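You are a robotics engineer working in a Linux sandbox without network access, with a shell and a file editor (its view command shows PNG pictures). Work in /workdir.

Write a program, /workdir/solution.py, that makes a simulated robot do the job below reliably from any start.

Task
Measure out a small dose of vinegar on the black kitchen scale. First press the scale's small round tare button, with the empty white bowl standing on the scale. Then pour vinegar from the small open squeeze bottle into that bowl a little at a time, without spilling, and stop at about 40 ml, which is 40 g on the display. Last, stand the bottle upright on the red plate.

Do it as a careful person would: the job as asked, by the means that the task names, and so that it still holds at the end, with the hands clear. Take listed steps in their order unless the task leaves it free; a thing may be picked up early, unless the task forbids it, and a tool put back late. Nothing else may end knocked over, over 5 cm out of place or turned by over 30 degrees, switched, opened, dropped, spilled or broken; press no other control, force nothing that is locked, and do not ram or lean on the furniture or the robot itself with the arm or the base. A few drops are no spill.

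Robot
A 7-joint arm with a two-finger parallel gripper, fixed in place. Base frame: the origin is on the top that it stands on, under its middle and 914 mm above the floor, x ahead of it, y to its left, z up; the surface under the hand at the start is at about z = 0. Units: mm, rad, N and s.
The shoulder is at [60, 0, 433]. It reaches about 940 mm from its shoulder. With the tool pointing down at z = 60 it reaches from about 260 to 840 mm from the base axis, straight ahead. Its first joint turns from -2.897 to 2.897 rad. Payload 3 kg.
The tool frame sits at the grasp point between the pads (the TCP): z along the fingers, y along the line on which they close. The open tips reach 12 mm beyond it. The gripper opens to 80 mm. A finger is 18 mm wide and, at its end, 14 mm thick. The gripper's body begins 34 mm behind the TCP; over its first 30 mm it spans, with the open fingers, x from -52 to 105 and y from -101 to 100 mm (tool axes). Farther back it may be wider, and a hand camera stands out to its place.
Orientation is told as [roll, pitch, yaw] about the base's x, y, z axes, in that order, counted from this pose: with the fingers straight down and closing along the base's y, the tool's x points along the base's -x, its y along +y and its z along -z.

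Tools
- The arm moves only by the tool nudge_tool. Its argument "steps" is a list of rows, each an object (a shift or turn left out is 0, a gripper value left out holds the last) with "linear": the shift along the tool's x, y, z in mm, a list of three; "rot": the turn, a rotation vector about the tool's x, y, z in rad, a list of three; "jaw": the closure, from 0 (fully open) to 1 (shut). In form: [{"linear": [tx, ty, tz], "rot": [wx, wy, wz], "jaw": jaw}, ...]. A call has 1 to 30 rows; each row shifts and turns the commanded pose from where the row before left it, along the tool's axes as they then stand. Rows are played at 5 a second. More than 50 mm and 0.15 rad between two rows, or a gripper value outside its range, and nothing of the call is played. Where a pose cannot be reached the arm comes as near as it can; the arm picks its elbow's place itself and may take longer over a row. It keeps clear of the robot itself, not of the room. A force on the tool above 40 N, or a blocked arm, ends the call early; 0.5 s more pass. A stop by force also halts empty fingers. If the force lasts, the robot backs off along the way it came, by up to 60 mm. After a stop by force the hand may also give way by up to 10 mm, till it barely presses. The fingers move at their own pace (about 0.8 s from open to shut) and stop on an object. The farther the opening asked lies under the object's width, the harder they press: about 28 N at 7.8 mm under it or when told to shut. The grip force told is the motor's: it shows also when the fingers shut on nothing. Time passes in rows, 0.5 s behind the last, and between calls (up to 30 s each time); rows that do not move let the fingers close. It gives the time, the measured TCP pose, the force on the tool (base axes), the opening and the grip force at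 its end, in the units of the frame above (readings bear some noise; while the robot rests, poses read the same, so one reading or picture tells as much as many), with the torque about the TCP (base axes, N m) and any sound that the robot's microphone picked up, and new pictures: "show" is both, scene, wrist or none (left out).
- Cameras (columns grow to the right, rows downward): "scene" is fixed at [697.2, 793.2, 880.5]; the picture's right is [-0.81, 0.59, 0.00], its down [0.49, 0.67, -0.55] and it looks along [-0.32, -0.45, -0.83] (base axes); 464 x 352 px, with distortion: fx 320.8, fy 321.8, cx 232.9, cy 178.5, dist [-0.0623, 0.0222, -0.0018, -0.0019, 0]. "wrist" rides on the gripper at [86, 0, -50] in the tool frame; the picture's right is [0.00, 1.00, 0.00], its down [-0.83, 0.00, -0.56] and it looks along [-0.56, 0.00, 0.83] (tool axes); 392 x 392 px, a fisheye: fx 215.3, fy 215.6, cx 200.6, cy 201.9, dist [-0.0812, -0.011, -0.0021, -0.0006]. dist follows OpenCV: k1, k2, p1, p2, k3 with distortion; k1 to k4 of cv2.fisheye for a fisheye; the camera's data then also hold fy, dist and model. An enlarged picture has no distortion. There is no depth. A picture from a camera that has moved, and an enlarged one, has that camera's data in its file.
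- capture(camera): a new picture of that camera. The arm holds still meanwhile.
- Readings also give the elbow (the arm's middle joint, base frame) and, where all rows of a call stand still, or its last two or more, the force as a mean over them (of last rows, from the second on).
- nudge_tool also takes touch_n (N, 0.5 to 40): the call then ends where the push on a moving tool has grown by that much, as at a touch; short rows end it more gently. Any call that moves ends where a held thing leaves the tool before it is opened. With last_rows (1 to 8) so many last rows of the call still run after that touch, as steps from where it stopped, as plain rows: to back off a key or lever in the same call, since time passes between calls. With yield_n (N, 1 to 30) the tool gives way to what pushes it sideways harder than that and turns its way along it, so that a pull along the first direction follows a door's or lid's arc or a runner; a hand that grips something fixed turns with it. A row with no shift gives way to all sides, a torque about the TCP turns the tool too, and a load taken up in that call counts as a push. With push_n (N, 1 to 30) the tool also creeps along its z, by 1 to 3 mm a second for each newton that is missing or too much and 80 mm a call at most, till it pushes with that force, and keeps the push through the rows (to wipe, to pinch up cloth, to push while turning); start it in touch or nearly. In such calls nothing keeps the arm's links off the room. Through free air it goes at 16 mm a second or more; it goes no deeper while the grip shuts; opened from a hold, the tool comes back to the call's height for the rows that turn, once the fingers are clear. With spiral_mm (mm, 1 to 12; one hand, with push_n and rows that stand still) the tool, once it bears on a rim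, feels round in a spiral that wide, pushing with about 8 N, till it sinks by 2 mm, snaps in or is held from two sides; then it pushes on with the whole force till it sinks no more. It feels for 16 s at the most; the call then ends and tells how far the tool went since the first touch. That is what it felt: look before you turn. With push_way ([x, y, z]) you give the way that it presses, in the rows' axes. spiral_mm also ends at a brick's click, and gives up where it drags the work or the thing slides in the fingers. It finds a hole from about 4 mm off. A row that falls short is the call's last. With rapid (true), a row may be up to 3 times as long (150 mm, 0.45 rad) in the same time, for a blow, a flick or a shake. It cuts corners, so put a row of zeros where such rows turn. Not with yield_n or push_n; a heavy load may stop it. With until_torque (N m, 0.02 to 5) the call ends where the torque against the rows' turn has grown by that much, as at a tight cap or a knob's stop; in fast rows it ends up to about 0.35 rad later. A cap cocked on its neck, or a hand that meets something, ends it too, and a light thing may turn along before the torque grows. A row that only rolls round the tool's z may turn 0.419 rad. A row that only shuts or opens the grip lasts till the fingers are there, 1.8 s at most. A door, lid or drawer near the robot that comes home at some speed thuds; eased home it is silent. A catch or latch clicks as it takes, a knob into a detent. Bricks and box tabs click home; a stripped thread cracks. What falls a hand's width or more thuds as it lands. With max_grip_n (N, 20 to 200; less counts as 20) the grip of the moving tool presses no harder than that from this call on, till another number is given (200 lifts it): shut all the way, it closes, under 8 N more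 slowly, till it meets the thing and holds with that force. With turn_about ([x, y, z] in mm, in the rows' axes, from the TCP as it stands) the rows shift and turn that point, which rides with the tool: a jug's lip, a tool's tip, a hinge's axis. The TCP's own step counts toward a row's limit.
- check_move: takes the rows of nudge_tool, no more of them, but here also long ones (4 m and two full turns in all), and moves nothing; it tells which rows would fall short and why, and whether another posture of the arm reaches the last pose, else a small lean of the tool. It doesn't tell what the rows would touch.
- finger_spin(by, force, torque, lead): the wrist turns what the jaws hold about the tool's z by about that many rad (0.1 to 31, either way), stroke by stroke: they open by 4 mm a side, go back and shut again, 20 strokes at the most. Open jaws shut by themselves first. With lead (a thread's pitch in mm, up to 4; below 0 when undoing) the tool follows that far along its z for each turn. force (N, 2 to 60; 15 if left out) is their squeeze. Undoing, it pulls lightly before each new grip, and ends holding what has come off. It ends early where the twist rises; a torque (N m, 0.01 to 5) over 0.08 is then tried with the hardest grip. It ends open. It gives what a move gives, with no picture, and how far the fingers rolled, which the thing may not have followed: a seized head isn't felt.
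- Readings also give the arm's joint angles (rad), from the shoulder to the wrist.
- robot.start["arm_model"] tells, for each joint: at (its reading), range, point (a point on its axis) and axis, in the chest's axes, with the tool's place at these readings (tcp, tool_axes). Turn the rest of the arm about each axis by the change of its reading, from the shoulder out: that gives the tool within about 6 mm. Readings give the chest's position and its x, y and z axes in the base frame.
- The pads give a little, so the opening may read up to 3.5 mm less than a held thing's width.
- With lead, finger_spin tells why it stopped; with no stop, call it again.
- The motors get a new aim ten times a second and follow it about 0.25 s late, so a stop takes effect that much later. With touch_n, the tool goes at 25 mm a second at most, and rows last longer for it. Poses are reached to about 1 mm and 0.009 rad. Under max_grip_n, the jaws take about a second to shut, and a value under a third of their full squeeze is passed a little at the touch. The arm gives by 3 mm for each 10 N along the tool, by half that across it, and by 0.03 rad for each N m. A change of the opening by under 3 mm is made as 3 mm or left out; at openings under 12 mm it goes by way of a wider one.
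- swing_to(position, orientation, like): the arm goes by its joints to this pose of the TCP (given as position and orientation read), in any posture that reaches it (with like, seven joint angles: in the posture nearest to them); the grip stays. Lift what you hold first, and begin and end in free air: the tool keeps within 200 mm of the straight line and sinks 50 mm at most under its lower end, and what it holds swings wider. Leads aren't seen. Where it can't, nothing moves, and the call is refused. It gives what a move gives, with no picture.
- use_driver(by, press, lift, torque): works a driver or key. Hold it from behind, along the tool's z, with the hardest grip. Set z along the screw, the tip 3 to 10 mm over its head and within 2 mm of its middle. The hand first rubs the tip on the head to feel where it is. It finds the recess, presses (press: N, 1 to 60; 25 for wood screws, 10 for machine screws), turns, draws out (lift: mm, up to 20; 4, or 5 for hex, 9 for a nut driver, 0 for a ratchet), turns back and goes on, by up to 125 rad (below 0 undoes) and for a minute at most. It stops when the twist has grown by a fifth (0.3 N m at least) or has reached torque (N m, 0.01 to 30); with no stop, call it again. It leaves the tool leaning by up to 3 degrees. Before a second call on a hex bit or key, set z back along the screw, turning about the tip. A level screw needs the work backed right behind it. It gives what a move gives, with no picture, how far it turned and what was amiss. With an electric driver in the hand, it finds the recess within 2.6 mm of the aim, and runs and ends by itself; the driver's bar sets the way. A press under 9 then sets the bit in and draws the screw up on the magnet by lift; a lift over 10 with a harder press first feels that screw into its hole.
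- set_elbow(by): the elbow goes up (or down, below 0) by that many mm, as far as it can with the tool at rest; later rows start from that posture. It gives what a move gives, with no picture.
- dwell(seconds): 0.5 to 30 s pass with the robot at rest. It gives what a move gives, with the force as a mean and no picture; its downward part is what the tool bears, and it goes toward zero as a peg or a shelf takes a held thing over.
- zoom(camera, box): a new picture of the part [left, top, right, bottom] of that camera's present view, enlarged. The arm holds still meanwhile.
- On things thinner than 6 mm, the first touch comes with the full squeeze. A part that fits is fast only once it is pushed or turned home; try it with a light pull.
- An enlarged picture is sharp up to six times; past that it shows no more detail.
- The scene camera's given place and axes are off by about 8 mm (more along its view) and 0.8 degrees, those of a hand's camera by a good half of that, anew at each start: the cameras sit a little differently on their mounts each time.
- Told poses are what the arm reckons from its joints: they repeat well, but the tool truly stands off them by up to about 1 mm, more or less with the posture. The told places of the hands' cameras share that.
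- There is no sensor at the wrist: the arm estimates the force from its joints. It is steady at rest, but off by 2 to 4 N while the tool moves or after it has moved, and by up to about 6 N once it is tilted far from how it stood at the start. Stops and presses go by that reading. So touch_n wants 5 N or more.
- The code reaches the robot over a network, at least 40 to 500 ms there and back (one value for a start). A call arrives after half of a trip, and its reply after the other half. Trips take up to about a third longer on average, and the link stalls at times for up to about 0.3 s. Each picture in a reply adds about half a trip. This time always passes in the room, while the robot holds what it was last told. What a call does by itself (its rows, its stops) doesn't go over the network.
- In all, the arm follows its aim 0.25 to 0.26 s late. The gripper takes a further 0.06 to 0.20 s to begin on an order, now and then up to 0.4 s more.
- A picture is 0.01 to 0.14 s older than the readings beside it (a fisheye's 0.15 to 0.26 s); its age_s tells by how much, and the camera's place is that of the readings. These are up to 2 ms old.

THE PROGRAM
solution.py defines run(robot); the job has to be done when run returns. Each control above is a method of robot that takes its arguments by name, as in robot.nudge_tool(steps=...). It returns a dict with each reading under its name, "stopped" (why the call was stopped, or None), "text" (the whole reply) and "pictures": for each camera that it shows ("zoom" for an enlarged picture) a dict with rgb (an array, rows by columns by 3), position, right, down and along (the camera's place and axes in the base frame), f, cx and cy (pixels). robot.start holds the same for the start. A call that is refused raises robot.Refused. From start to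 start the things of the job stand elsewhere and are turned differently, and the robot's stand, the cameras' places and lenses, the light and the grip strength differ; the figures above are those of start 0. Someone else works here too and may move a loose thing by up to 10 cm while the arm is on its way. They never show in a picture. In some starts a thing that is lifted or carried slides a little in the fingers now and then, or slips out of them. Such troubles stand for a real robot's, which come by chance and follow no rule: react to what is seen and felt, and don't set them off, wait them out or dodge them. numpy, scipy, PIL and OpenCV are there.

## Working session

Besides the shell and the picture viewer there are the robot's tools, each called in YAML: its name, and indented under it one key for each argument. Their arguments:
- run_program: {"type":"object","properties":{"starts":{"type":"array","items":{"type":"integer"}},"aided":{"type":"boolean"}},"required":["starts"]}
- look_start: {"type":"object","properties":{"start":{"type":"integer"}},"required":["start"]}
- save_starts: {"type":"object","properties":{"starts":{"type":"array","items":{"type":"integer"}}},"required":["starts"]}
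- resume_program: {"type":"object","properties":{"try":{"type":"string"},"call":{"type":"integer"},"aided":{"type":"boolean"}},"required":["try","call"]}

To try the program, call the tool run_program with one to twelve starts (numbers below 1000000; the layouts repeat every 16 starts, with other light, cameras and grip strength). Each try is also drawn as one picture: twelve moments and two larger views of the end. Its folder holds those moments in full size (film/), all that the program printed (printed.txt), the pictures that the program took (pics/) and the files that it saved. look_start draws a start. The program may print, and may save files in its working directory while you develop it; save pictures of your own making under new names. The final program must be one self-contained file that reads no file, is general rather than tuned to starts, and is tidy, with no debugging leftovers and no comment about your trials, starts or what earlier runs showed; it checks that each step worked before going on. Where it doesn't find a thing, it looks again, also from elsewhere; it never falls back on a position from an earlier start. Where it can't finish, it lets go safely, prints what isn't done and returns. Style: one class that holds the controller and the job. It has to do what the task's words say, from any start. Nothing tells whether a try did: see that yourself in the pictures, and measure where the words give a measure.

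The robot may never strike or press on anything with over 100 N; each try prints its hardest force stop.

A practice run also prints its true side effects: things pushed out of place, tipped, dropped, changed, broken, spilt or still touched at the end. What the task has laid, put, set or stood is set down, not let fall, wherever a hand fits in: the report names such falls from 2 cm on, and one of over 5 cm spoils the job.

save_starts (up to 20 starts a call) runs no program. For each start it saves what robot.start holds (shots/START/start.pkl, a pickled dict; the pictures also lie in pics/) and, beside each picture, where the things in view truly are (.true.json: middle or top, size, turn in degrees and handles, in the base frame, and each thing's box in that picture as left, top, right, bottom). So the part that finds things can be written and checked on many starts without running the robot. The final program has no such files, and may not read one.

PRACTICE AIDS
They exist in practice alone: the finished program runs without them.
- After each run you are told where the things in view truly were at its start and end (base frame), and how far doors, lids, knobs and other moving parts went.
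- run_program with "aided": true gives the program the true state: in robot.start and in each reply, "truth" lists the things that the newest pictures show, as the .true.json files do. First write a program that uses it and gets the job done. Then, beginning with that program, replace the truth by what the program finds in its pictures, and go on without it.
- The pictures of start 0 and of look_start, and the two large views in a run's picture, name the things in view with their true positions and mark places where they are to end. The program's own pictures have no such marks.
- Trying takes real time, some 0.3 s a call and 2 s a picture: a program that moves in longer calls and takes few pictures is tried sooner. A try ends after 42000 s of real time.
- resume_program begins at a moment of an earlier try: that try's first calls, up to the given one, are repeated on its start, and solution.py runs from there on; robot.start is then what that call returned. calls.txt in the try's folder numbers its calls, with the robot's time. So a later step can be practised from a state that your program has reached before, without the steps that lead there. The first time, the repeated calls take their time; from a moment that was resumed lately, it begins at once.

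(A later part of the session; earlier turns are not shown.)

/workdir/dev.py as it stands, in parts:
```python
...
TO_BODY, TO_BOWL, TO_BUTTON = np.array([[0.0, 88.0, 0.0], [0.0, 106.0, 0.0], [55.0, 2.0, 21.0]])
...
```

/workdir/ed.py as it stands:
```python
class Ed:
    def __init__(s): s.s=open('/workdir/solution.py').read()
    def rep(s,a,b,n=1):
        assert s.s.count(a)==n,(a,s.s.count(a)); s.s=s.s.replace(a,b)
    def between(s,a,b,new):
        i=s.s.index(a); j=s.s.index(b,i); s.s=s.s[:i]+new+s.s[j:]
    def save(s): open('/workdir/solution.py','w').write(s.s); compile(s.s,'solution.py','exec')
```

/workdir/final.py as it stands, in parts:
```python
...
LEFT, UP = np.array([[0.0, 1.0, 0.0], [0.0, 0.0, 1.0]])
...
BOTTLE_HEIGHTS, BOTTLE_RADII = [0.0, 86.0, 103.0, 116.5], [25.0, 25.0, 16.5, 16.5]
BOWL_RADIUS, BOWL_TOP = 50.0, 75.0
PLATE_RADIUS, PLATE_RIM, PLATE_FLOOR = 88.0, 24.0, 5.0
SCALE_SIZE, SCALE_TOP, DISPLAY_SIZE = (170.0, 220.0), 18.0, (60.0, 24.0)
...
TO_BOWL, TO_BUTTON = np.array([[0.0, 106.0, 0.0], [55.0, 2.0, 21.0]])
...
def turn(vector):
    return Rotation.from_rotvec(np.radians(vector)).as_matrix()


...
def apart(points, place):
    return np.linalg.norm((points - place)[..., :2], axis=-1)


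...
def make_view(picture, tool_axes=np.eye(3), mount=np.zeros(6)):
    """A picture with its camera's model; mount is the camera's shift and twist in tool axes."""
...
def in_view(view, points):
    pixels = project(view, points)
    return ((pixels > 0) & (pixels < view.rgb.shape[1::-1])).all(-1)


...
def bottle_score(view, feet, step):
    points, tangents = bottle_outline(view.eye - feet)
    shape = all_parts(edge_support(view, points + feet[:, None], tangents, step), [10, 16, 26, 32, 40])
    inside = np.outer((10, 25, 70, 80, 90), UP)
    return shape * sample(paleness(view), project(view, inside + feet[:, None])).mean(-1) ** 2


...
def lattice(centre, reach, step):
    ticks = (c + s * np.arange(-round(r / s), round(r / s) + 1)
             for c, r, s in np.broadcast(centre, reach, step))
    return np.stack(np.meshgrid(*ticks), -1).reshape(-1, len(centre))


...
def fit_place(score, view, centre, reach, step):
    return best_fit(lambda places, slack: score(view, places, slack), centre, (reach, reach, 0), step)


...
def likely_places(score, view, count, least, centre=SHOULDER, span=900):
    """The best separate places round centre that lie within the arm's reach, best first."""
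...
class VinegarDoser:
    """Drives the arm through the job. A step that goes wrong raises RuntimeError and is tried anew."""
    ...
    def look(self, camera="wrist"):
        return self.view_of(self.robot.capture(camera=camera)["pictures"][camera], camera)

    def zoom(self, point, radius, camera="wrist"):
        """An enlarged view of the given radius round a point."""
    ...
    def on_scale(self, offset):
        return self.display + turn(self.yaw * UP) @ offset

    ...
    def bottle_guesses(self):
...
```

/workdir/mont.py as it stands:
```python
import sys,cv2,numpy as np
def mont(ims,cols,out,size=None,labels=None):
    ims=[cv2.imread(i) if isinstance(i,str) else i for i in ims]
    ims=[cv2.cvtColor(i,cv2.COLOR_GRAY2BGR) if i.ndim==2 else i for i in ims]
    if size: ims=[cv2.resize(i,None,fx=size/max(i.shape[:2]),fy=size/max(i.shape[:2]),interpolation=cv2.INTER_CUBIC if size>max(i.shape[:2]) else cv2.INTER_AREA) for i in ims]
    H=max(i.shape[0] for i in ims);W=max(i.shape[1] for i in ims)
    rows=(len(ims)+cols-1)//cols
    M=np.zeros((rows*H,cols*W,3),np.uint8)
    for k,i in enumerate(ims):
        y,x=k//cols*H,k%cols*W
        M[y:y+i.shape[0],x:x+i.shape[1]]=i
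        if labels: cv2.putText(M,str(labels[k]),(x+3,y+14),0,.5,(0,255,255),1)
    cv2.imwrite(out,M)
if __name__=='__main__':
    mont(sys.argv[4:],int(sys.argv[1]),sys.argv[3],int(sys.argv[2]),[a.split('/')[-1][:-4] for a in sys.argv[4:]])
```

View /workdir/v_120.png

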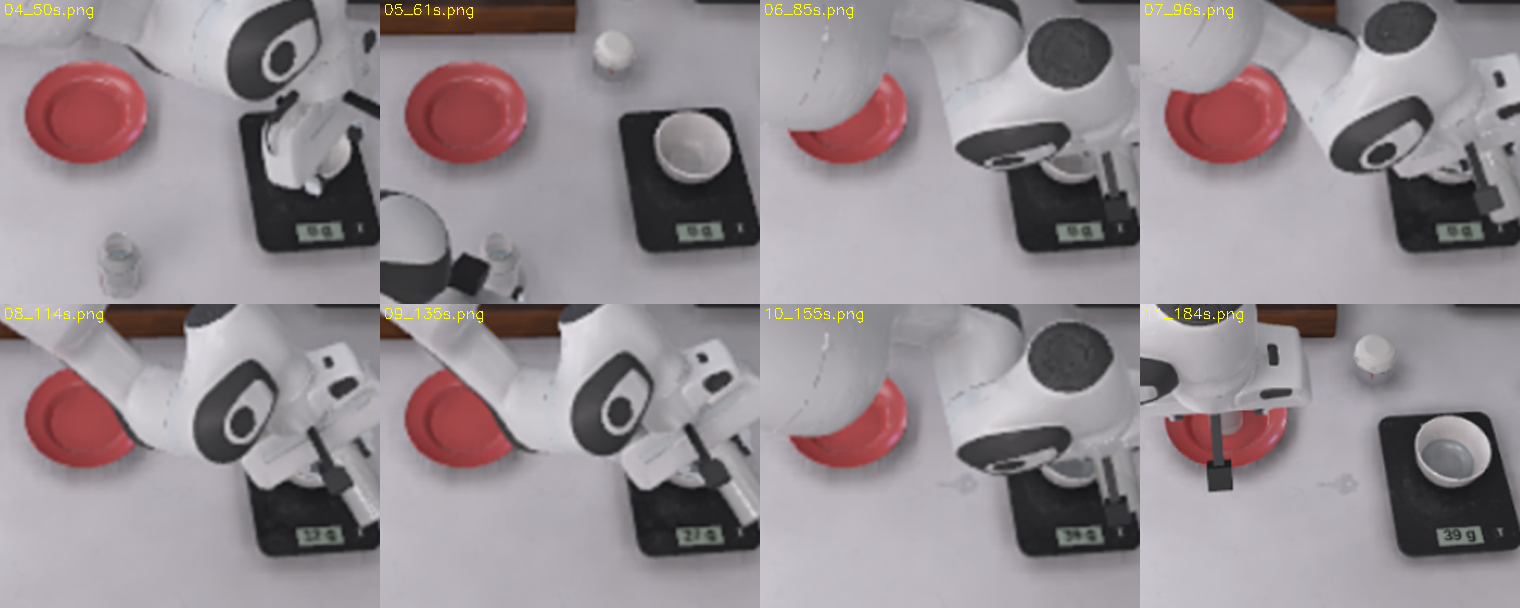

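run_program:
  starts: [124,125,126,127,128,129,130,131,132,133,134,135]

```text
start 124: the program ran to its end; ended at 199 s after 168 calls; force stops 0; side effects: none; picture: runs/032_start124/film.png
truly, at the start (base frame, mm): kitchen scale tare button middle [631.0, 628.0, 19.0], slid to -0.0 (shut 0.0, open 2.0); vinegar squeeze bottle middle [497.0, 364.0, 58.0], turned -6.0 degrees; small white bowl middle [517.0, 655.0, 46.0], turned 45.0 degrees; red side plate middle [318.0, 474.0, 14.0], turned -72.0 degrees
truly, at the end (base frame, mm): kitchen scale tare button middle [631.0, 628.0, 19.0], slid to -0.0 (shut 0.0, open 2.0); vinegar squeeze bottle middle [315.0, 476.0, 63.0], turned 17.0 degrees; small white bowl middle [517.0, 655.0, 46.0], turned 45.0 degrees; red side plate middle [318.0, 474.0, 14.0], turned -72.0 degrees; kitchen scale middle [530.0, 643.0, 9.0], turned 49.0 degrees; dial middle [325.0, 721.0, 48.0], turned to 0.0 degrees (shut 0.0, open 355.0); kitchen timer middle [325.0, 721.0, 17.0], turned 35.0 degrees
truly, parts that move: kitchen scale tare button slides from 0 (shut) to 2 (open) mm: -0 at the start, -0 to 1.6 on the way, -0 at the end; dial turns from 0 (shut) to 355 (open) degrees: 0 at the start, 0 to 0 on the way, 0 at the end; pan unit top drawer slides from 0 (shut) to 460 (open) mm: 0 at the start, 0 to 0 on the way, 0 at the end; induction plate heat dial turns from 210 (shut) to 0 (open) degrees: 210 at the start, 210 to 210 on the way, 210 at the end
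The scale is tared.
Done: 39 g are in the bowl and the bottle stands on the plate.

start 125: the program ran to its end; ended at 205 s after 147 calls; force stops 0; side effects: none; picture: runs/032_start125/film.png
truly, at the start (base frame, mm): kitchen scale tare button middle [791.0, -2.0, 19.0], slid to -0.0 (shut 0.0, open 2.0); vinegar squeeze bottle middle [447.0, -64.0, 58.0], turned 51.0 degrees; small white bowl middle [729.0, 98.0, 46.0], turned 0.0 degrees; red side plate middle [500.0, 124.0, 14.0], turned 102.0 degrees; dial middle [640.0, 280.0, 48.0], turned to 0.0 degrees (shut 0.0, open 355.0)
truly, at the end (base frame, mm): kitchen scale tare button middle [791.0, -2.0, 19.0], slid to -0.0 (shut 0.0, open 2.0); vinegar squeeze bottle middle [498.0, 128.0, 63.0], turned 81.0 degrees; small white bowl middle [729.0, 98.0, 46.0], turned 0.0 degrees; red side plate middle [500.0, 124.0, 14.0], turned 102.0 degrees; kitchen scale middle [730.0, 80.0, 9.0], turned 4.0 degrees; dial middle [640.0, 280.0, 48.0], turned to 0.0 degrees (shut 0.0, open 355.0); kitchen timer middle [640.0, 280.0, 17.0], turned -10.0 degrees
truly, parts that move: kitchen scale tare button slides from 0 (shut) to 2 (open) mm: -0 at the start, -0 to 0.9 on the way, -0 at the end; dial turns from 0 (shut) to 355 (open) degrees: 0 at the start, 0 to 0 on the way, 0 at the end; pan unit top drawer slides from 0 (shut) to 460 (open) mm: 0 at the start, 0 to 0 on the way, 0 at the end; induction plate heat dial turns from 210 (shut) to 0 (open) degrees: 210 at the start, 210 to 210 on the way, 210 at the end
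The scale is tared.
Done: 39 g are in the bowl and the bottle stands on the plate.

start 126: the program ran to its end; ended at 268 s after 171 calls; force stops 0; side effects: none; picture: runs/032_start126/film.png
truly, at the start (base frame, mm): kitchen scale tare button middle [631.0, 629.0, 19.0], slid to -0.0 (shut 0.0, open 2.0); vinegar squeeze bottle middle [350.0, 407.0, 58.0], turned -121.0 degrees; small white bowl middle [517.0, 655.0, 46.0], turned 45.0 degrees; red side plate middle [211.0, 349.0, 14.0], turned -132.0 degrees
truly, at the end (base frame, mm): kitchen scale tare button middle [631.0, 629.0, 19.0], slid to -0.0 (shut 0.0, open 2.0); vinegar squeeze bottle middle [209.0, 351.0, 63.0], turned -115.0 degrees; small white bowl middle [517.0, 655.0, 46.0], turned 45.0 degrees; red side plate middle [211.0, 349.0, 14.0], turned -132.0 degrees
truly, parts that move: kitchen scale tare button slides from 0 (shut) to 2 (open) mm: -0 at the start, -0 to 1.3 on the way, -0 at the end; dial turns from 0 (shut) to 355 (open) degrees: 0 at the start, 0 to 0 on the way, 0 at the end; induction plate heat dial turns from 210 (shut) to 0 (open) degrees: 210 at the start, 210 to 210 on the way, 210 at the end; kitchen tongs arm turns from 0 (shut) to 7 (open) degrees: -0 at the start, -0 to -0 on the way, -0 at the end
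The scale is tared.
Trouble: the bottle has slid too far in the fingers
Done: 39 g are in the bowl and the bottle stands on the plate.

start 127: the program ran to its end; ended at 181 s after 153 calls; force stops 0; side effects: none; picture: runs/032_start127/film.png
truly, at the start (base frame, mm): kitchen scale tare button middle [631.0, 628.0, 19.0], slid to -0.0 (shut 0.0, open 2.0); vinegar squeeze bottle middle [371.0, 419.0, 58.0], turned 27.0 degrees; small white bowl middle [517.0, 655.0, 46.0], turned 45.0 degrees; red side plate middle [252.0, 281.0, 14.0], turned 163.0 degrees; kitchen tongs middle [-140.0, 524.0, 98.0], turned 45.0 degrees; lid middle [223.0, 873.0, 264.0], turned 45.0 degrees
truly, at the end (base frame, mm): kitchen scale tare button middle [631.0, 628.0, 19.0], slid to -0.0 (shut 0.0, open 2.0); vinegar squeeze bottle middle [254.0, 281.0, 63.0], turned 29.0 degrees; small white bowl middle [517.0, 655.0, 46.0], turned 45.0 degrees; red side plate middle [252.0, 281.0, 14.0], turned 163.0 degrees
truly, parts that move: kitchen scale tare button slides from 0 (shut) to 2 (open) mm: -0 at the start, -0 to 1.8 on the way, -0 at the end; dial turns from 0 (shut) to 355 (open) degrees: 0 at the start, 0 to 0 on the way, 0 at the end; pan unit top drawer slides from 0 (shut) to 460 (open) mm: 0 at the start, 0 to 0 on the way, 0 at the end; induction plate heat dial turns from 210 (shut) to 0 (open) degrees: 210 at the start, 210 to 210 on the way, 210 at the end
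The scale is tared.
Done: 41 g are in the bowl and the bottle stands on the plate.

start 128: the program ran to its end; ended at 210 s after 152 calls; force stops 0; side effects: none; picture: runs/032_start128/film.png
truly, at the start (base frame, mm): kitchen scale tare button middle [631.0, 628.0, 19.0], slid to -0.0 (shut 0.0, open 2.0); vinegar squeeze bottle middle [551.0, 414.0, 58.0], turned 133.0 degrees; small white bowl middle [517.0, 655.0, 46.0], turned 45.0 degrees; red side plate middle [342.0, 326.0, 14.0], turned -175.0 degrees
truly, at the end (base frame, mm): kitchen scale tare button middle [631.0, 629.0, 19.0], slid to -0.0 (shut 0.0, open 2.0); vinegar squeeze bottle middle [342.0, 326.0, 63.0], turned 142.0 degrees; small white bowl middle [517.0, 655.0, 46.0], turned 45.0 degrees; red side plate middle [342.0, 326.0, 14.0], turned -175.0 degrees
truly, parts that move: kitchen scale tare button slides from 0 (shut) to 2 (open) mm: -0 at the start, -0 to 1.6 on the way, -0 at the end; dial turns from 0 (shut) to 355 (open) degrees: 0 at the start, 0 to 0 on the way, 0 at the end; pan unit top drawer slides from 0 (shut) to 460 (open) mm: 0 at the start, 0 to 0 on the way, 0 at the end; induction plate heat dial turns from 210 (shut) to 0 (open) degrees: 210 at the start, 210 to 210 on the way, 210 at the end
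The scale is tared.
Done: 40 g are in the bowl and the bottle stands on the plate.

start 129: the program ran to its end; ended at 207 s after 148 calls; force stops 0; side effects: none; picture: runs/032_start129/film.png
truly, at the start (base frame, mm): kitchen scale tare button middle [631.0, 628.0, 19.0], slid to -0.0 (shut 0.0, open 2.0); vinegar squeeze bottle middle [384.0, 456.0, 58.0], turned -170.0 degrees; small white bowl middle [517.0, 655.0, 46.0], turned 45.0 degrees; red side plate middle [113.0, 352.0, 14.0], turned -170.0 degrees; kitchen tongs middle [-140.0, 524.0, 98.0], turned 45.0 degrees; kitchen tongs arm middle [-162.0, 537.0, 98.0], turned to -0.0 degrees (shut 0.0, open 7.0); lid middle [223.0, 873.0, 264.0], turned 45.0 degrees; chicken cutlet middle [-231.0, 604.0, 75.0]; walnut chopping board middle [-192.0, 617.0, 29.0], turned 46.0 degrees; upper sheet pan middle [-285.0, 507.0, 79.0], turned 45.0 degrees; lower sheet pan middle [-285.0, 507.0, 72.0], turned 45.0 degrees; chicken cutlet middle [-298.0, 524.0, 74.0]
truly, at the end (base frame, mm): kitchen scale tare button middle [631.0, 629.0, 19.0], slid to -0.0 (shut 0.0, open 2.0); vinegar squeeze bottle middle [113.0, 351.0, 63.0], turned -137.0 degrees; small white bowl middle [517.0, 655.0, 46.0], turned 45.0 degrees; red side plate middle [113.0, 352.0, 14.0], turned -170.0 degrees
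truly, parts that move: kitchen scale tare button slides from 0 (shut) to 2 (open) mm: -0 at the start, -0 to 1 on the way, -0 at the end; kitchen tongs arm turns from 0 (shut) to 7 (open) degrees: -0 at the start, -0 to -0 on the way, -0 at the end; dial turns from 0 (shut) to 355 (open) degrees: 0 at the start, 0 to 0 on the way, 0 at the end; pan unit top drawer slides from 0 (shut) to 460 (open) mm: 0 at the start, 0 to 0 on the way, 0 at the end; induction plate heat dial turns from 210 (shut) to 0 (open) degrees: 210 at the start, 210 to 210 on the way, 210 at the end
The scale is tared.
Done: 40 g are in the bowl and the bottle stands on the plate.

start 130: the program ran to its end; ended at 213 s after 207 calls; force stops 0; side effects: none; picture: runs/032_start130/film.png
truly, at the start (base frame, mm): kitchen scale tare button middle [667.0, 593.0, 19.0], slid to -0.0 (shut 0.0, open 2.0); vinegar squeeze bottle middle [634.0, 429.0, 58.0], turned 146.0 degrees; small white bowl middle [552.0, 620.0, 46.0], turned 45.0 degrees; red side plate middle [325.0, 251.0, 14.0], turned 106.0 degrees; dial middle [361.0, 686.0, 48.0], turned to 0.0 degrees (shut 0.0, open 355.0); lid middle [258.0, 838.0, 264.0], turned 45.0 degrees; kitchen timer middle [361.0, 686.0, 17.0], turned 35.0 degrees; kitchen tongs middle [-104.0, 489.0, 98.0], turned 45.0 degrees
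truly, at the end (base frame, mm): kitchen scale tare button middle [667.0, 593.0, 19.0], slid to -0.0 (shut 0.0, open 2.0); vinegar squeeze bottle middle [326.0, 251.0, 63.0], turned 151.0 degrees; small white bowl middle [552.0, 620.0, 46.0], turned 45.0 degrees; red side plate middle [325.0, 251.0, 14.0], turned 106.0 degrees
truly, parts that move: kitchen scale tare button slides from 0 (shut) to 2 (open) mm: -0 at the start, -0 to 1.3 on the way, -0 at the end; dial turns from 0 (shut) to 355 (open) degrees: 0 at the start, 0 to 0 on the way, 0 at the end; pan unit top drawer slides from 0 (shut) to 460 (open) mm: 0 at the start, 0 to 0 on the way, 0 at the end; induction plate heat dial turns from 210 (shut) to 0 (open) degrees: 210 at the start, 210 to 210 on the way, 210 at the end
The scale is tared.
Done: 39 g are in the bowl and the bottle stands on the plate.

start 131: the program ran to its end; ended at 371 s after 314 calls; force stops 0; side effects: vinegar squeezer was dropped, not set down; picture: runs/032_start131/film.png
truly, at the start (base frame, mm): kitchen scale tare button middle [631.0, 628.0, 19.0], slid to -0.0 (shut 0.0, open 2.0); vinegar squeeze bottle middle [453.0, 344.0, 58.0], turned -42.0 degrees; small white bowl middle [517.0, 655.0, 46.0], turned 45.0 degrees; red side plate middle [241.0, 439.0, 14.0], turned 68.0 degrees
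truly, at the end (base frame, mm): kitchen scale tare button middle [632.0, 629.0, 19.0], slid to -0.0 (shut 0.0, open 2.0); vinegar squeeze bottle middle [532.0, 553.0, 76.0], turned -20.0 degrees; small white bowl middle [517.0, 655.0, 46.0], turned 45.0 degrees; red side plate middle [241.0, 439.0, 14.0], turned 68.0 degrees; kitchen scale middle [531.0, 643.0, 9.0], turned 49.0 degrees; dial middle [325.0, 721.0, 48.0], turned to 0.0 degrees (shut 0.0, open 355.0); kitchen timer middle [325.0, 721.0, 17.0], turned 35.0 degrees
truly, parts that move: kitchen scale tare button slides from 0 (shut) to 2 (open) mm: -0 at the start, -0 to 1.9 on the way, -0 at the end; dial turns from 0 (shut) to 355 (open) degrees: 0 at the start, 0 to 0 on the way, 0 at the end; pan unit top drawer slides from 0 (shut) to 460 (open) mm: 0 at the start, 0 to 0 on the way, 0 at the end; kitchen tongs arm turns from 0 (shut) to 7 (open) degrees: -0 at the start, -0 to -0 on the way, -0 at the end
The scale is tared.
Trouble: the bottle has left the fingers
Trouble: the bottle has left the fingers
Trouble: the bottle is not to be seen standing
Trouble: the bottle is not to be seen standing
Trouble: the bottle is not to be seen standing
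Not done: pour 40 g of vinegar (last reading 0 g); stand the bottle on the plate

start 132: the program ran to its end; ended at 201 s after 150 calls; force stops 0; side effects: none; picture: runs/032_start132/film.png
truly, at the start (base frame, mm): vinegar squeeze bottle middle [347.0, 273.0, 58.0], turned -37.0 degrees; small white bowl middle [446.0, 584.0, 46.0], turned 45.0 degrees; red side plate middle [64.0, 329.0, 14.0], turned 109.0 degrees
truly, at the end (base frame, mm): vinegar squeeze bottle middle [64.0, 332.0, 63.0], turned 9.0 degrees; small white bowl middle [446.0, 584.0, 46.0], turned 45.0 degrees; red side plate middle [64.0, 329.0, 14.0], turned 109.0 degrees; dial middle [255.0, 650.0, 48.0], turned to 0.0 degrees (shut 0.0, open 355.0); kitchen timer middle [255.0, 650.0, 17.0], turned 35.0 degrees; kitchen tongs middle [-211.0, 453.0, 98.0], turned 45.0 degrees
truly, parts that move: dial turns from 0 (shut) to 355 (open) degrees: 0 at the start, 0 to 0 on the way, 0 at the end; kitchen scale tare button slides from 0 (shut) to 2 (open) mm: -0 at the start, -0 to 1.2 on the way, -0 at the end; pan unit top drawer slides from 0 (shut) to 460 (open) mm: 0 at the start, 0 to 0 on the way, 0 at the end; induction plate heat dial turns from 210 (shut) to 0 (open) degrees: 210 at the start, 210 to 210 on the way, 210 at the end; kitchen tongs arm turns from 0 (shut) to 7 (open) degrees: -0 at the start, -0 to -0 on the way, -0 at the end
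The scale is tared.
Done: 42 g are in the bowl and the bottle stands on the plate.

start 133: the program ran to its end; ended at 210 s after 161 calls; force stops 0; side effects: none; picture: runs/032_start133/film.png
truly, at the start (base frame, mm): kitchen scale tare button middle [841.0, -2.0, 19.0], slid to -0.0 (shut 0.0, open 2.0); vinegar squeeze bottle middle [460.0, -6.0, 58.0], turned 43.0 degrees; small white bowl middle [779.0, 98.0, 46.0], turned 0.0 degrees; red side plate middle [471.0, 165.0, 14.0], turned -175.0 degrees
truly, at the end (base frame, mm): kitchen scale tare button middle [841.0, -2.0, 19.0], slid to -0.0 (shut 0.0, open 2.0); vinegar squeeze bottle middle [471.0, 168.0, 63.0], turned 65.0 degrees; small white bowl middle [779.0, 98.0, 46.0], turned 0.0 degrees; red side plate middle [471.0, 165.0, 14.0], turned -175.0 degrees; dial middle [690.0, 280.0, 48.0], turned to 0.0 degrees (shut 0.0, open 355.0); kitchen scale middle [780.0, 80.0, 9.0], turned 4.0 degrees; kitchen timer middle [690.0, 280.0, 17.0], turned -10.0 degrees
truly, parts that move: kitchen scale tare button slides from 0 (shut) to 2 (open) mm: -0 at the start, -0 to 1.8 on the way, -0 at the end; dial turns from 0 (shut) to 355 (open) degrees: 0 at the start, 0 to 0 on the way, 0 at the end; pan unit top drawer slides from 0 (shut) to 460 (open) mm: 0 at the start, 0 to 0 on the way, 0 at the end; induction plate heat dial turns from 210 (shut) to 0 (open) degrees: 210 at the start, 210 to 210 on the way, 210 at the end; kitchen tongs arm turns from 0 (shut) to 7 (open) degrees: -0 at the start, -0 to -0 on the way, -0 at the end
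The scale is tared.
Done: 40 g are in the bowl and the bottle stands on the plate.

start 134: the program ran to its end; ended at 319 s after 228 calls; force stops 0; side effects: vinegar squeezer tipped; spilled 40 ml or g; vinegar squeezer was dropped, not set down; something was spilt; picture: runs/032_start134/film.png
truly, at the start (base frame, mm): kitchen scale tare button middle [631.0, 628.0, 19.0], slid to -0.0 (shut 0.0, open 2.0); vinegar squeeze bottle middle [529.0, 399.0, 58.0], turned 18.0 degrees; small white bowl middle [517.0, 655.0, 46.0], turned 45.0 degrees; red side plate middle [312.0, 309.0, 14.0], turned -26.0 degrees
truly, at the end (base frame, mm): kitchen scale tare button middle [631.0, 629.0, 19.0], slid to -0.0 (shut 0.0, open 2.0); vinegar squeeze bottle middle [589.0, 433.0, 24.0], turned -67.0 degrees; small white bowl middle [517.0, 655.0, 46.0], turned 45.0 degrees; red side plate middle [312.0, 309.0, 14.0], turned -26.0 degrees
truly, parts that move: kitchen scale tare button slides from 0 (shut) to 2 (open) mm: -0 at the start, -0 to 1.8 on the way, -0 at the end; dial turns from 0 (shut) to 355 (open) degrees: 0 at the start, 0 to 0 on the way, 0 at the end; pan unit top drawer slides from 0 (shut) to 460 (open) mm: 0 at the start, 0 to 0 on the way, 0 at the end; kitchen tongs arm turns from 0 (shut) to 7 (open) degrees: -0 at the start, -0 to -0 on the way, -0 at the end
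The scale is tared.
Trouble: the bottle has left the fingers
Trouble: the bottle is not to be seen standing
Trouble: the bottle is not to be seen standing
Trouble: the bottle is not to be seen standing
Trouble: the bottle is not to be seen standing
Not done: pour 40 g of vinegar (last reading 0 g); stand the bottle on the plate

start 135: the program ran to its end; ended at 175 s after 148 calls; force stops 0; side effects: none; picture: runs/032_start135/film.png
truly, at the start (base frame, mm): kitchen scale tare button middle [631.0, 628.0, 19.0], slid to -0.0 (shut 0.0, open 2.0); vinegar squeeze bottle middle [434.0, 332.0, 58.0], turned 16.0 degrees; small white bowl middle [517.0, 655.0, 46.0], turned 45.0 degrees; red side plate middle [291.0, 493.0, 14.0], turned -178.0 degrees
truly, at the end (base frame, mm): kitchen scale tare button middle [632.0, 629.0, 19.0], slid to -0.0 (shut 0.0, open 2.0); vinegar squeeze bottle middle [292.0, 494.0, 63.0], turned 39.0 degrees; small white bowl middle [517.0, 655.0, 46.0], turned 45.0 degrees; red side plate middle [291.0, 493.0, 14.0], turned -178.0 degrees; kitchen scale middle [531.0, 643.0, 9.0], turned 49.0 degrees; dial middle [325.0, 721.0, 48.0], turned to 0.0 degrees (shut 0.0, open 355.0); kitchen timer middle [325.0, 721.0, 17.0], turned 35.0 degrees
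truly, parts that move: kitchen scale tare button slides from 0 (shut) to 2 (open) mm: -0 at the start, -0 to 1.3 on the way, -0 at the end; dial turns from 0 (shut) to 355 (open) degrees: 0 at the start, 0 to 0 on the way, 0 at the end; pan unit top drawer slides from 0 (shut) to 460 (open) mm: 0 at the start, 0 to 0 on the way, 0 at the end; induction plate heat dial turns from 210 (shut) to 0 (open) degrees: 210 at the start, 210 to 210 on the way, 210 at the end
The scale is tared.
Done: 40 g are in the bowl and the bottle stands on the plate.
```

```bash
cd /workdir && cmp solution.py final.py && for s in 131 134; do echo == $s; sed -n 38,100p runs/032_start$s/calls.txt | tr '\n' ';' ; echo; ls runs/032_start$s/pics | grep png | sed -n 18,60p | tr '\n' ' '; echo; done
```

```text
== 131
38 74.5 s nudge_tool;39 76.4 s nudge_tool;40 78.1 s dwell;41 80.4 s nudge_tool;42 82.3 s nudge_tool;43 84.5 s nudge_tool;44 84.8 s zoom;45 85.1 s capture;46 85.5 s check_move;47 87.2 s nudge_tool;48 87.4 s zoom;49 90.0 s nudge_tool;50 90.2 s zoom;51 94.9 s nudge_tool;52 97.2 s nudge_tool;53 100.3 s nudge_tool;54 100.5 s capture;55 106.7 s nudge_tool;56 108.4 s dwell;57 110.6 s nudge_tool;58 113.9 s nudge_tool;59 114.2 s zoom;60 114.5 s capture;61 115.1 s zoom;62 115.5 s capture;63 116.2 s zoom;64 118.9 s nudge_tool;65 119.1 s zoom;66 119.4 s capture;67 120.0 s zoom;68 120.3 s zoom;69 120.6 s zoom;70 121.0 s zoom;71 121.3 s zoom;72 122.3 s nudge_tool;73 122.5 s zoom;74 123.6 s nudge_tool;75 123.9 s zoom;76 124.2 s capture;77 124.8 s zoom;78 129.3 s nudge_tool;79 129.5 s capture;80 130.2 s zoom;81 134.7 s nudge_tool;82 134.9 s zoom;83 135.2 s capture;84 135.8 s zoom;85 136.1 s capture;86 136.7 s zoom;87 137.0 s zoom;88 137.3 s zoom;89 137.7 s zoom;90 138.1 s zoom;91 139.1 s nudge_tool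;92 139.3 s zoom;93 139.7 s capture;94 140.3 s zoom;95 141.3 s nudge_tool;96 141.6 s zoom;97 147.6 s nudge_tool;98 147.9 s capture;99 148.6 s zoom;100 154.7 s nudge_tool;
038_zoom.png 039_wrist.png 042_zoom.png 045_zoom.png 055_zoom.png 056_wrist.png 060_zoom.png 062_zoom.png 068_wrist.png 075_zoom.png 076_wrist.png 077_zoom.png 078_scene.png 079_zoom.png 081_zoom.png 082_wrist.png 083_zoom.png 084_zoom.png 085_zoom.png 086_zoom.png 087_zoom.png 090_zoom.png 092_zoom.png 093_wrist.png 094_zoom.png 097_scene.png 098_zoom.png 100_zoom.png 101_wrist.png 102_zoom.png 103_wrist.png 104_zoom.png 106_zoom.png 107_zoom.png 108_zoom.png 109_zoom.png 111_zoom.png 112_wrist.png 113_zoom.png 115_zoom.png 118_scene.png 119_zoom.png 121_zoom.png 
== 134
38 83.5 s nudge_tool;39 86.9 s nudge_tool;40 87.5 s capture;41 91.0 s nudge_tool;42 93.0 s dwell;43 95.6 s nudge_tool;44 98.0 s nudge_tool;45 98.4 s zoom;46 99.2 s capture;47 100.1 s zoom;48 100.9 s capture;49 101.9 s zoom;50 102.6 s zoom;51 103.4 s zoom;52 104.1 s zoom;53 104.8 s zoom;54 105.6 s capture;55 106.6 s zoom;56 111.1 s nudge_tool;57 111.5 s capture;58 112.6 s zoom;59 113.3 s zoom;60 114.0 s zoom;61 114.7 s zoom;62 115.4 s zoom;63 116.1 s capture;64 117.1 s zoom;65 120.6 s nudge_tool;66 121.1 s capture;67 122.1 s zoom;68 122.8 s zoom;69 123.5 s zoom;70 124.3 s zoom;71 125.0 s capture;72 125.9 s zoom;73 126.7 s zoom;74 131.8 s nudge_tool;75 132.4 s capture;76 133.3 s zoom;77 134.1 s zoom;78 134.8 s zoom;79 135.6 s zoom;80 136.3 s zoom;81 137.0 s capture;82 138.0 s zoom;83 138.8 s zoom;84 145.8 s nudge_tool;85 146.3 s capture;86 147.3 s zoom;87 148.0 s zoom;88 148.7 s zoom;89 149.4 s zoom;90 150.1 s capture;91 152.5 s dwell;92 154.2 s nudge_tool;93 154.8 s capture;94 155.7 s zoom;95 156.5 s zoom;96 157.2 s zoom;97 157.9 s zoom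;98 158.6 s capture;99 164.2 s nudge_tool;100 164.6 s capture;
038_zoom.png 039_wrist.png 042_zoom.png 045_zoom.png 051_wrist.png 058_zoom.png 059_wrist.png 060_zoom.png 061_scene.png 062_zoom.png 063_zoom.png 064_zoom.png 065_zoom.png 066_zoom.png 067_wrist.png 068_zoom.png 071_scene.png 072_zoom.png 073_zoom.png 074_zoom.png 075_zoom.png 076_zoom.png 077_wrist.png 078_zoom.png 081_scene.png 082_zoom.png 083_zoom.png 084_zoom.png 085_zoom.png 086_wrist.png 087_zoom.png 088_zoom.png 091_scene.png 092_zoom.png 093_zoom.png 094_zoom.png 095_zoom.png 096_zoom.png 097_wrist.png 098_zoom.png 099_zoom.png 102_scene.png 103_zoom.png 
```

View /workdir/runs/032_start131/film.png

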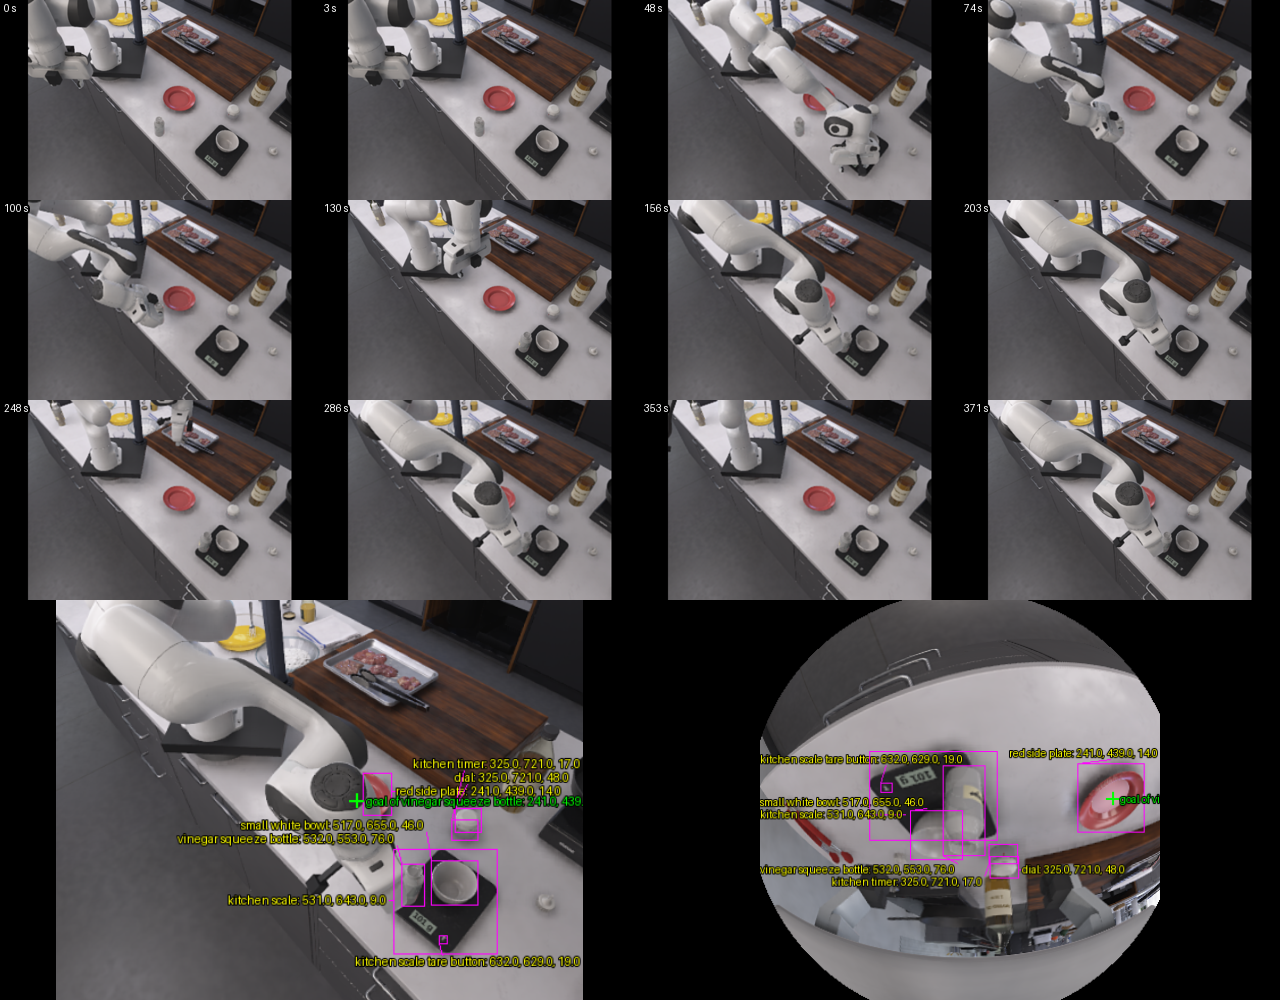

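View /workdir/runs/032_start134/film.png

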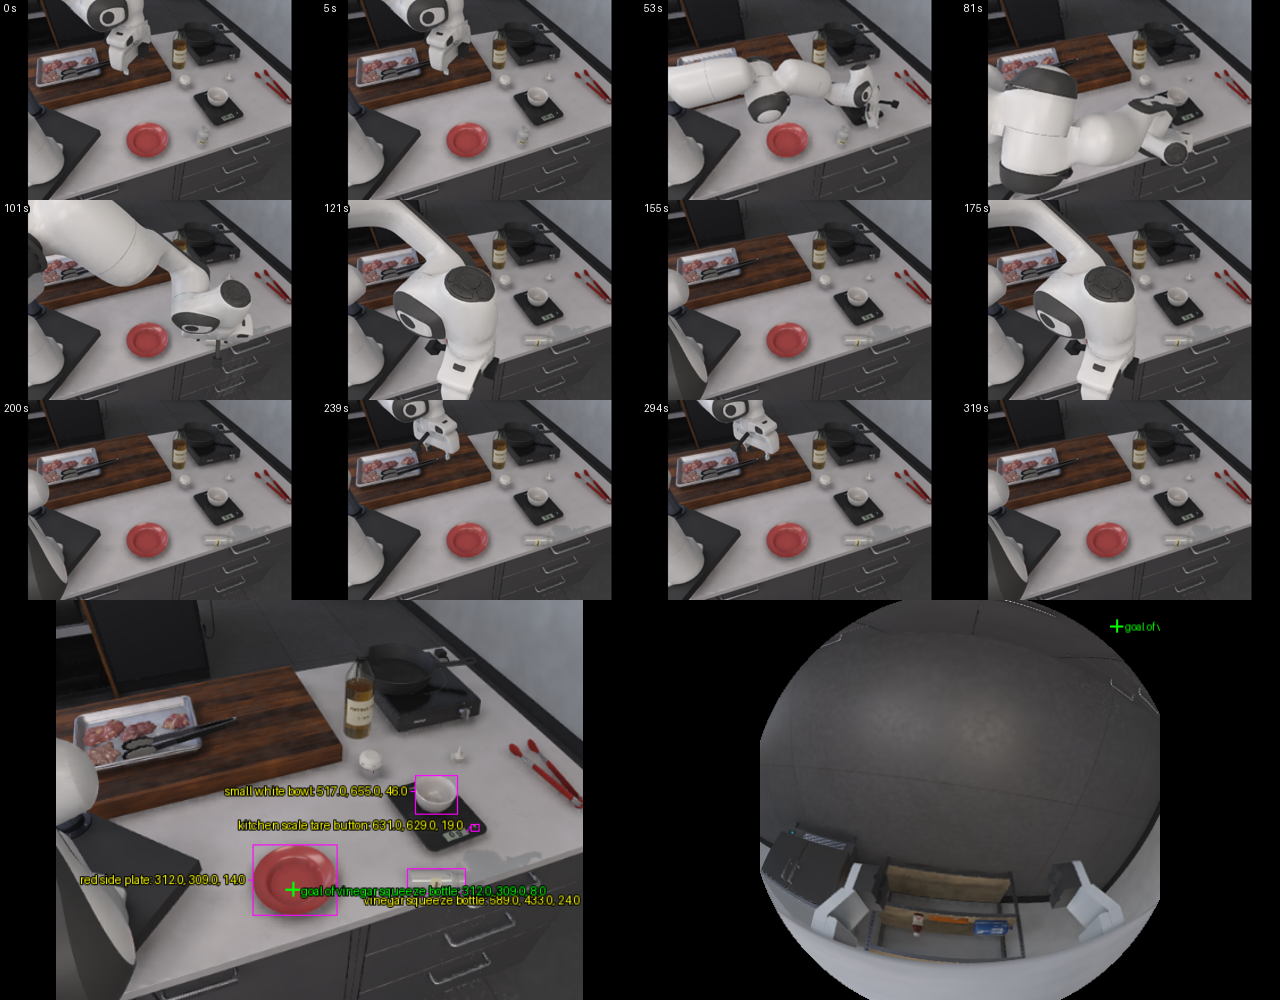

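```bash
cd /workdir && ls runs/032_start131/pics | grep json | sed -n 25,40p | tr '\n' ' '; cat runs/032_start131/pics/090_zoom.json; echo; cat runs/032_start131/pics/076_wrist.json; echo; P=runs/032_start131/pics; python3 mont.py 4 340 v_131.png $P/068_wrist.png $P/076_wrist.png $P/079_zoom.png $P/081_zoom.png $P/082_wrist.png $P/083_zoom.png $P/090_zoom.png $P/092_zoom.png $P/093_wrist.png $P/098_zoom.png $P/100_zoom.png $P/104_zoom.png
```

```text
062_zoom.json 068_wrist.json 075_zoom.json 076_wrist.json 077_zoom.json 078_scene.json 079_zoom.json 081_zoom.json 082_wrist.json 083_zoom.json 084_zoom.json 085_zoom.json 086_zoom.json 087_zoom.json 090_zoom.json 092_zoom.json {"position": [638.4, 367.9, 255.1], "right": [-0.863, -0.5052, 0.0002], "down": [-0.3284, 0.5613, 0.7596], "along": [-0.3839, 0.6556, -0.6503], "f": 470.6, "cx": 200.4, "cy": 199.7, "age_s": 0.206}
{"position": [528.6, 132.3, 255.8], "right": [-0.9313, -0.3641, -0.0], "down": [-0.2379, 0.6087, 0.7569], "along": [-0.2755, 0.705, -0.6536], "f": 215.3, "cx": 200.6, "cy": 201.9, "fy": 215.6, "dist": [-0.0812, -0.011, -0.0021, -0.0006], "model": "fisheye", "age_s": 0.178}
```

View /workdir/v_131.png

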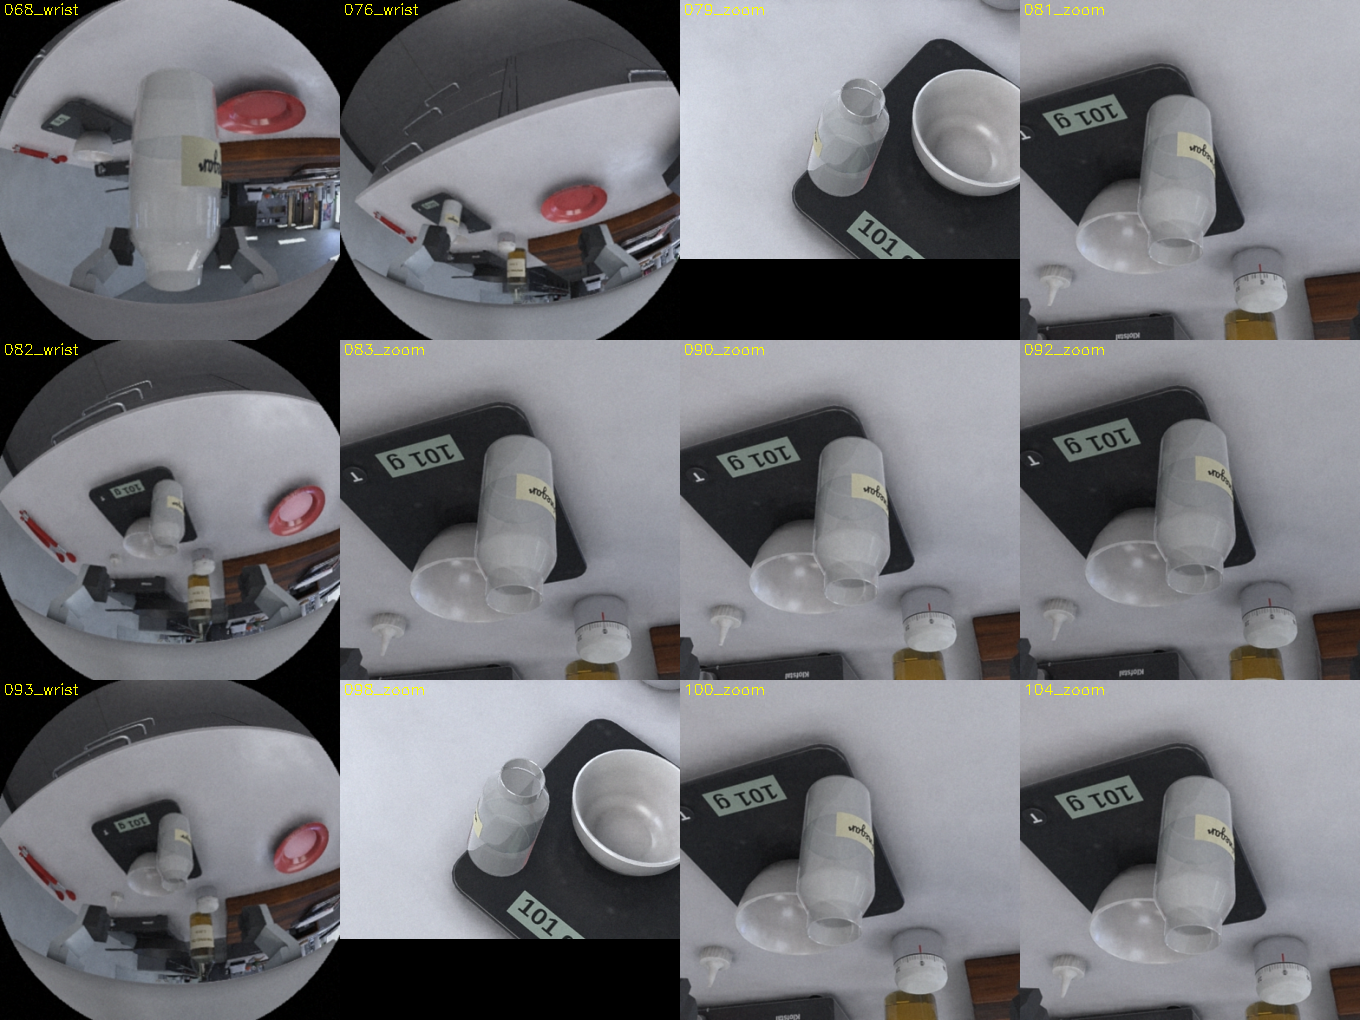

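```bash
cd /workdir && cat > t40.py <<'EOF'
import json,cv2,numpy as np,solution as S
np.set_printoptions(suppress=True,precision=1)
def load(p):
    d=json.load(open(p+'.json')); d['rgb']=cv2.imread(p+'.png')[...,::-1].copy(); d['position']=np.array(d['position']); return S.make_view(d)
for n in ('079_zoom','081_zoom','090_zoom','100_zoom','082_wrist','078_scene'):
    v=load('runs/032_start131/pics/'+n)
    for z in (0,18):
        s,p=S.fit_place(S.bottle_score,v,np.array([532,553.,z]),45,1.5)
        print(n,z,round(s,2),p,'from bowl',round(S.apart(p,np.array([517,655,0]))),end=' | ')
    print()
EOF
python3 t40.py
```

```text
079_zoom 0 0.63 [516.6 560.1   0. ] from bowl 95 | 079_zoom 18 0.48 [525.6 556.   18. ] from bowl 99 | 
081_zoom 0 0.45 [526.8 563.1   0. ] from bowl 92 | 081_zoom 18 0.71 [532.4 553.   18. ] from bowl 103 | 
090_zoom 0 0.43 [526.4 561.2   0. ] from bowl 94 | 090_zoom 18 0.7 [532. 553.  18.] from bowl 103 | 
100_zoom 0 0.42 [526.  563.9   0. ] from bowl 92 | 100_zoom 18 0.75 [532. 553.  18.] from bowl 103 | 
082_wrist 0 0.45 [527.9 561.2   0. ] from bowl 94 | 082_wrist 18 0.58 [533.1 552.2  18. ] from bowl 104 | 
078_scene 0 0.5 [511.4 560.1   0. ] from bowl 95 | 078_scene 18 0.52 [521.5 556.8  18. ] from bowl 98 | 
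```

```bash
cd /workdir && cmp solution.py final.py && cp final.py final_v1.py && python3 - <<'EOF'
from ed import Ed
e=Ed()
e.rep("TO_BOWL, TO_BUTTON = np.array([[0.0, 106.0, 0.0], [55.0, 2.0, 21.0]])",
      "TO_BODY, TO_BOWL, TO_BUTTON = np.array([[0.0, 88.0, 0.0], [0.0, 106.0, 0.0], [55.0, 2.0, 21.0]])")
e.between('''    def inspect_bottle(self''','''    def bottle_guesses(self''','''    def footing(self, places):
        """The places at the height of what a bottle would stand on there: counter, plate or scale."""
        heights = np.where(apart(places, self.plate) < PLATE_RADIUS, PLATE_FLOOR, 0.0)
        if self.display is not None:
            offsets = (places - self.on_scale(TO_BODY)) @ turn(self.yaw * UP)
            heights = np.where((2 * abs(offsets[..., :2]) < SCALE_SIZE).all(-1), SCALE_TOP, heights)
        return places * [1, 1, 0] + heights[..., None] * UP

    def standing_score(self, view, places, step):
        return bottle_score(view, self.footing(places), step)

    def inspect_bottle(self, place, reach, camera="wrist"):
        view = self.zoom(self.footing(place) + 58 * UP, 80 + reach, camera)
        score, place = fit_place(self.standing_score, view, place, reach, 1.5)
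        return score, self.footing(place)

    def sight_bottle(self):
        """Updates the bottle's place from the wrist camera; tells whether it is there or near by."""
        score, place = self.inspect_bottle(self.bottle, 30)
        if score < 0.45:
            _, place = fit_place(self.standing_score, self.look(), self.bottle, 130, 2)
            score, place = self.inspect_bottle(place, 30)
        if score < 0.33 or apart(place, self.bowl) < BOWL_RADIUS + BOTTLE_RADII[-1]:
            return False
        self.bottle = place
        return True

''')
e.rep("likely_places(bottle_score, survey, 5, 0.2, self.plate, 550)","likely_places(self.standing_score, survey, 5, 0.2, self.plate, 550)")
e.save()
EOF
cp solution.py final.py; grep -n "def fit_place" -A3 solution.py; grep -n "bottle_score" solution.py; cat > t41.py <<'EOF'
# how bottle-like does the empty neighbourhood of the bowl look, now that nearer places are accepted?
import json,cv2,glob,re,numpy as np,solution as S
np.set_printoptions(suppress=True,precision=1)
def load(p):
    d=json.load(open(p[:-4]+'.json')); d['rgb']=cv2.imread(p)[...,::-1].copy(); d['position']=np.array(d['position']); return S.make_view(d)
for st in (112,115,118,119,120,121,124,127,128,135):
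    d=glob.glob(f'runs/03[12]_start{st}')[0]
    R=S.VinegarDoser.__new__(S.VinegarDoser); R.plate=np.array([0,0,0.]); R.yaw=49.; bowl=np.array([517,655,0.])
    R.display=bowl-S.turn(49*S.UP)@S.TO_BOWL
    out=[]
    W=sorted(glob.glob(d+'/pics/*_wrist.png'))
    for p in W[2:5]+W[-1:]+sorted(glob.glob(d+'/pics/*_scene.png'))[:1]:
        v=load(p); pl=S.lattice(bowl,(150,150,0),3); pl=pl[S.in_view(v,pl+40*S.UP)]
        if len(pl)<100: continue
        sc=R.standing_score(v,pl,2); a=S.apart(pl,bowl)
        out.append(f"{sc[a<66].max(initial=0):.2f}/{sc[(a>=66)&(a<100)].max(initial=0):.2f}/{sc[a>=100].max(initial=0):.2f}")
    print(st,out)
EOF
python3 t41.py
```

```text
290:def fit_place(score, view, centre, reach, step):
291-    return best_fit(lambda places, slack: score(view, places, slack), centre, (reach, reach, 0), step)
292-
293-
243:def bottle_score(view, feet, step):
637:        return bottle_score(view, self.footing(places), step)
112 ['0.16/0.09/0.18', '0.22/0.17/0.32', '0.09/0.15/0.22', '0.18/0.16/0.18', '0.16/0.35/0.40']
115 ['0.15/0.10/0.17', '0.24/0.16/0.38', '0.22/0.15/0.21', '0.16/0.15/0.15', '0.25/0.16/0.25']
118 ['0.18/0.06/0.15', '0.21/0.15/0.33', '0.09/0.15/0.25', '0.18/0.14/0.24', '0.22/0.28/0.36']
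119 ['0.15/0.07/0.22', '0.19/0.18/0.41', '0.18/0.15/0.25', '0.14/0.12/0.16', '0.22/0.50/0.38']
120 ['0.14/0.08/0.13', '0.15/0.15/0.22', '0.13/0.11/0.22', '0.12/0.11/0.12', '0.21/0.11/0.20']
121 ['0.14/0.08/0.23', '0.25/0.18/0.33', '0.19/0.15/0.19', '0.17/0.10/0.17', '0.25/0.15/0.23']
124 ['0.14/0.06/0.31', '0.20/0.18/0.23', '0.12/0.13/0.22', '0.14/0.15/0.15', '0.13/0.11/0.15']
127 ['0.12/0.09/0.15', '0.15/0.14/0.25', '0.20/0.24/0.24', '0.12/0.12/0.14', '0.18/0.10/0.26']
128 ['0.13/0.13/0.16', '0.18/0.16/0.36', '0.09/0.22/0.24', '0.17/0.17/0.17', '0.21/0.11/0.17']
135 ['0.16/0.09/0.31', '0.22/0.17/0.32', '0.21/0.15/0.20', '0.14/0.17/0.17', '0.21/0.14/0.21']
```

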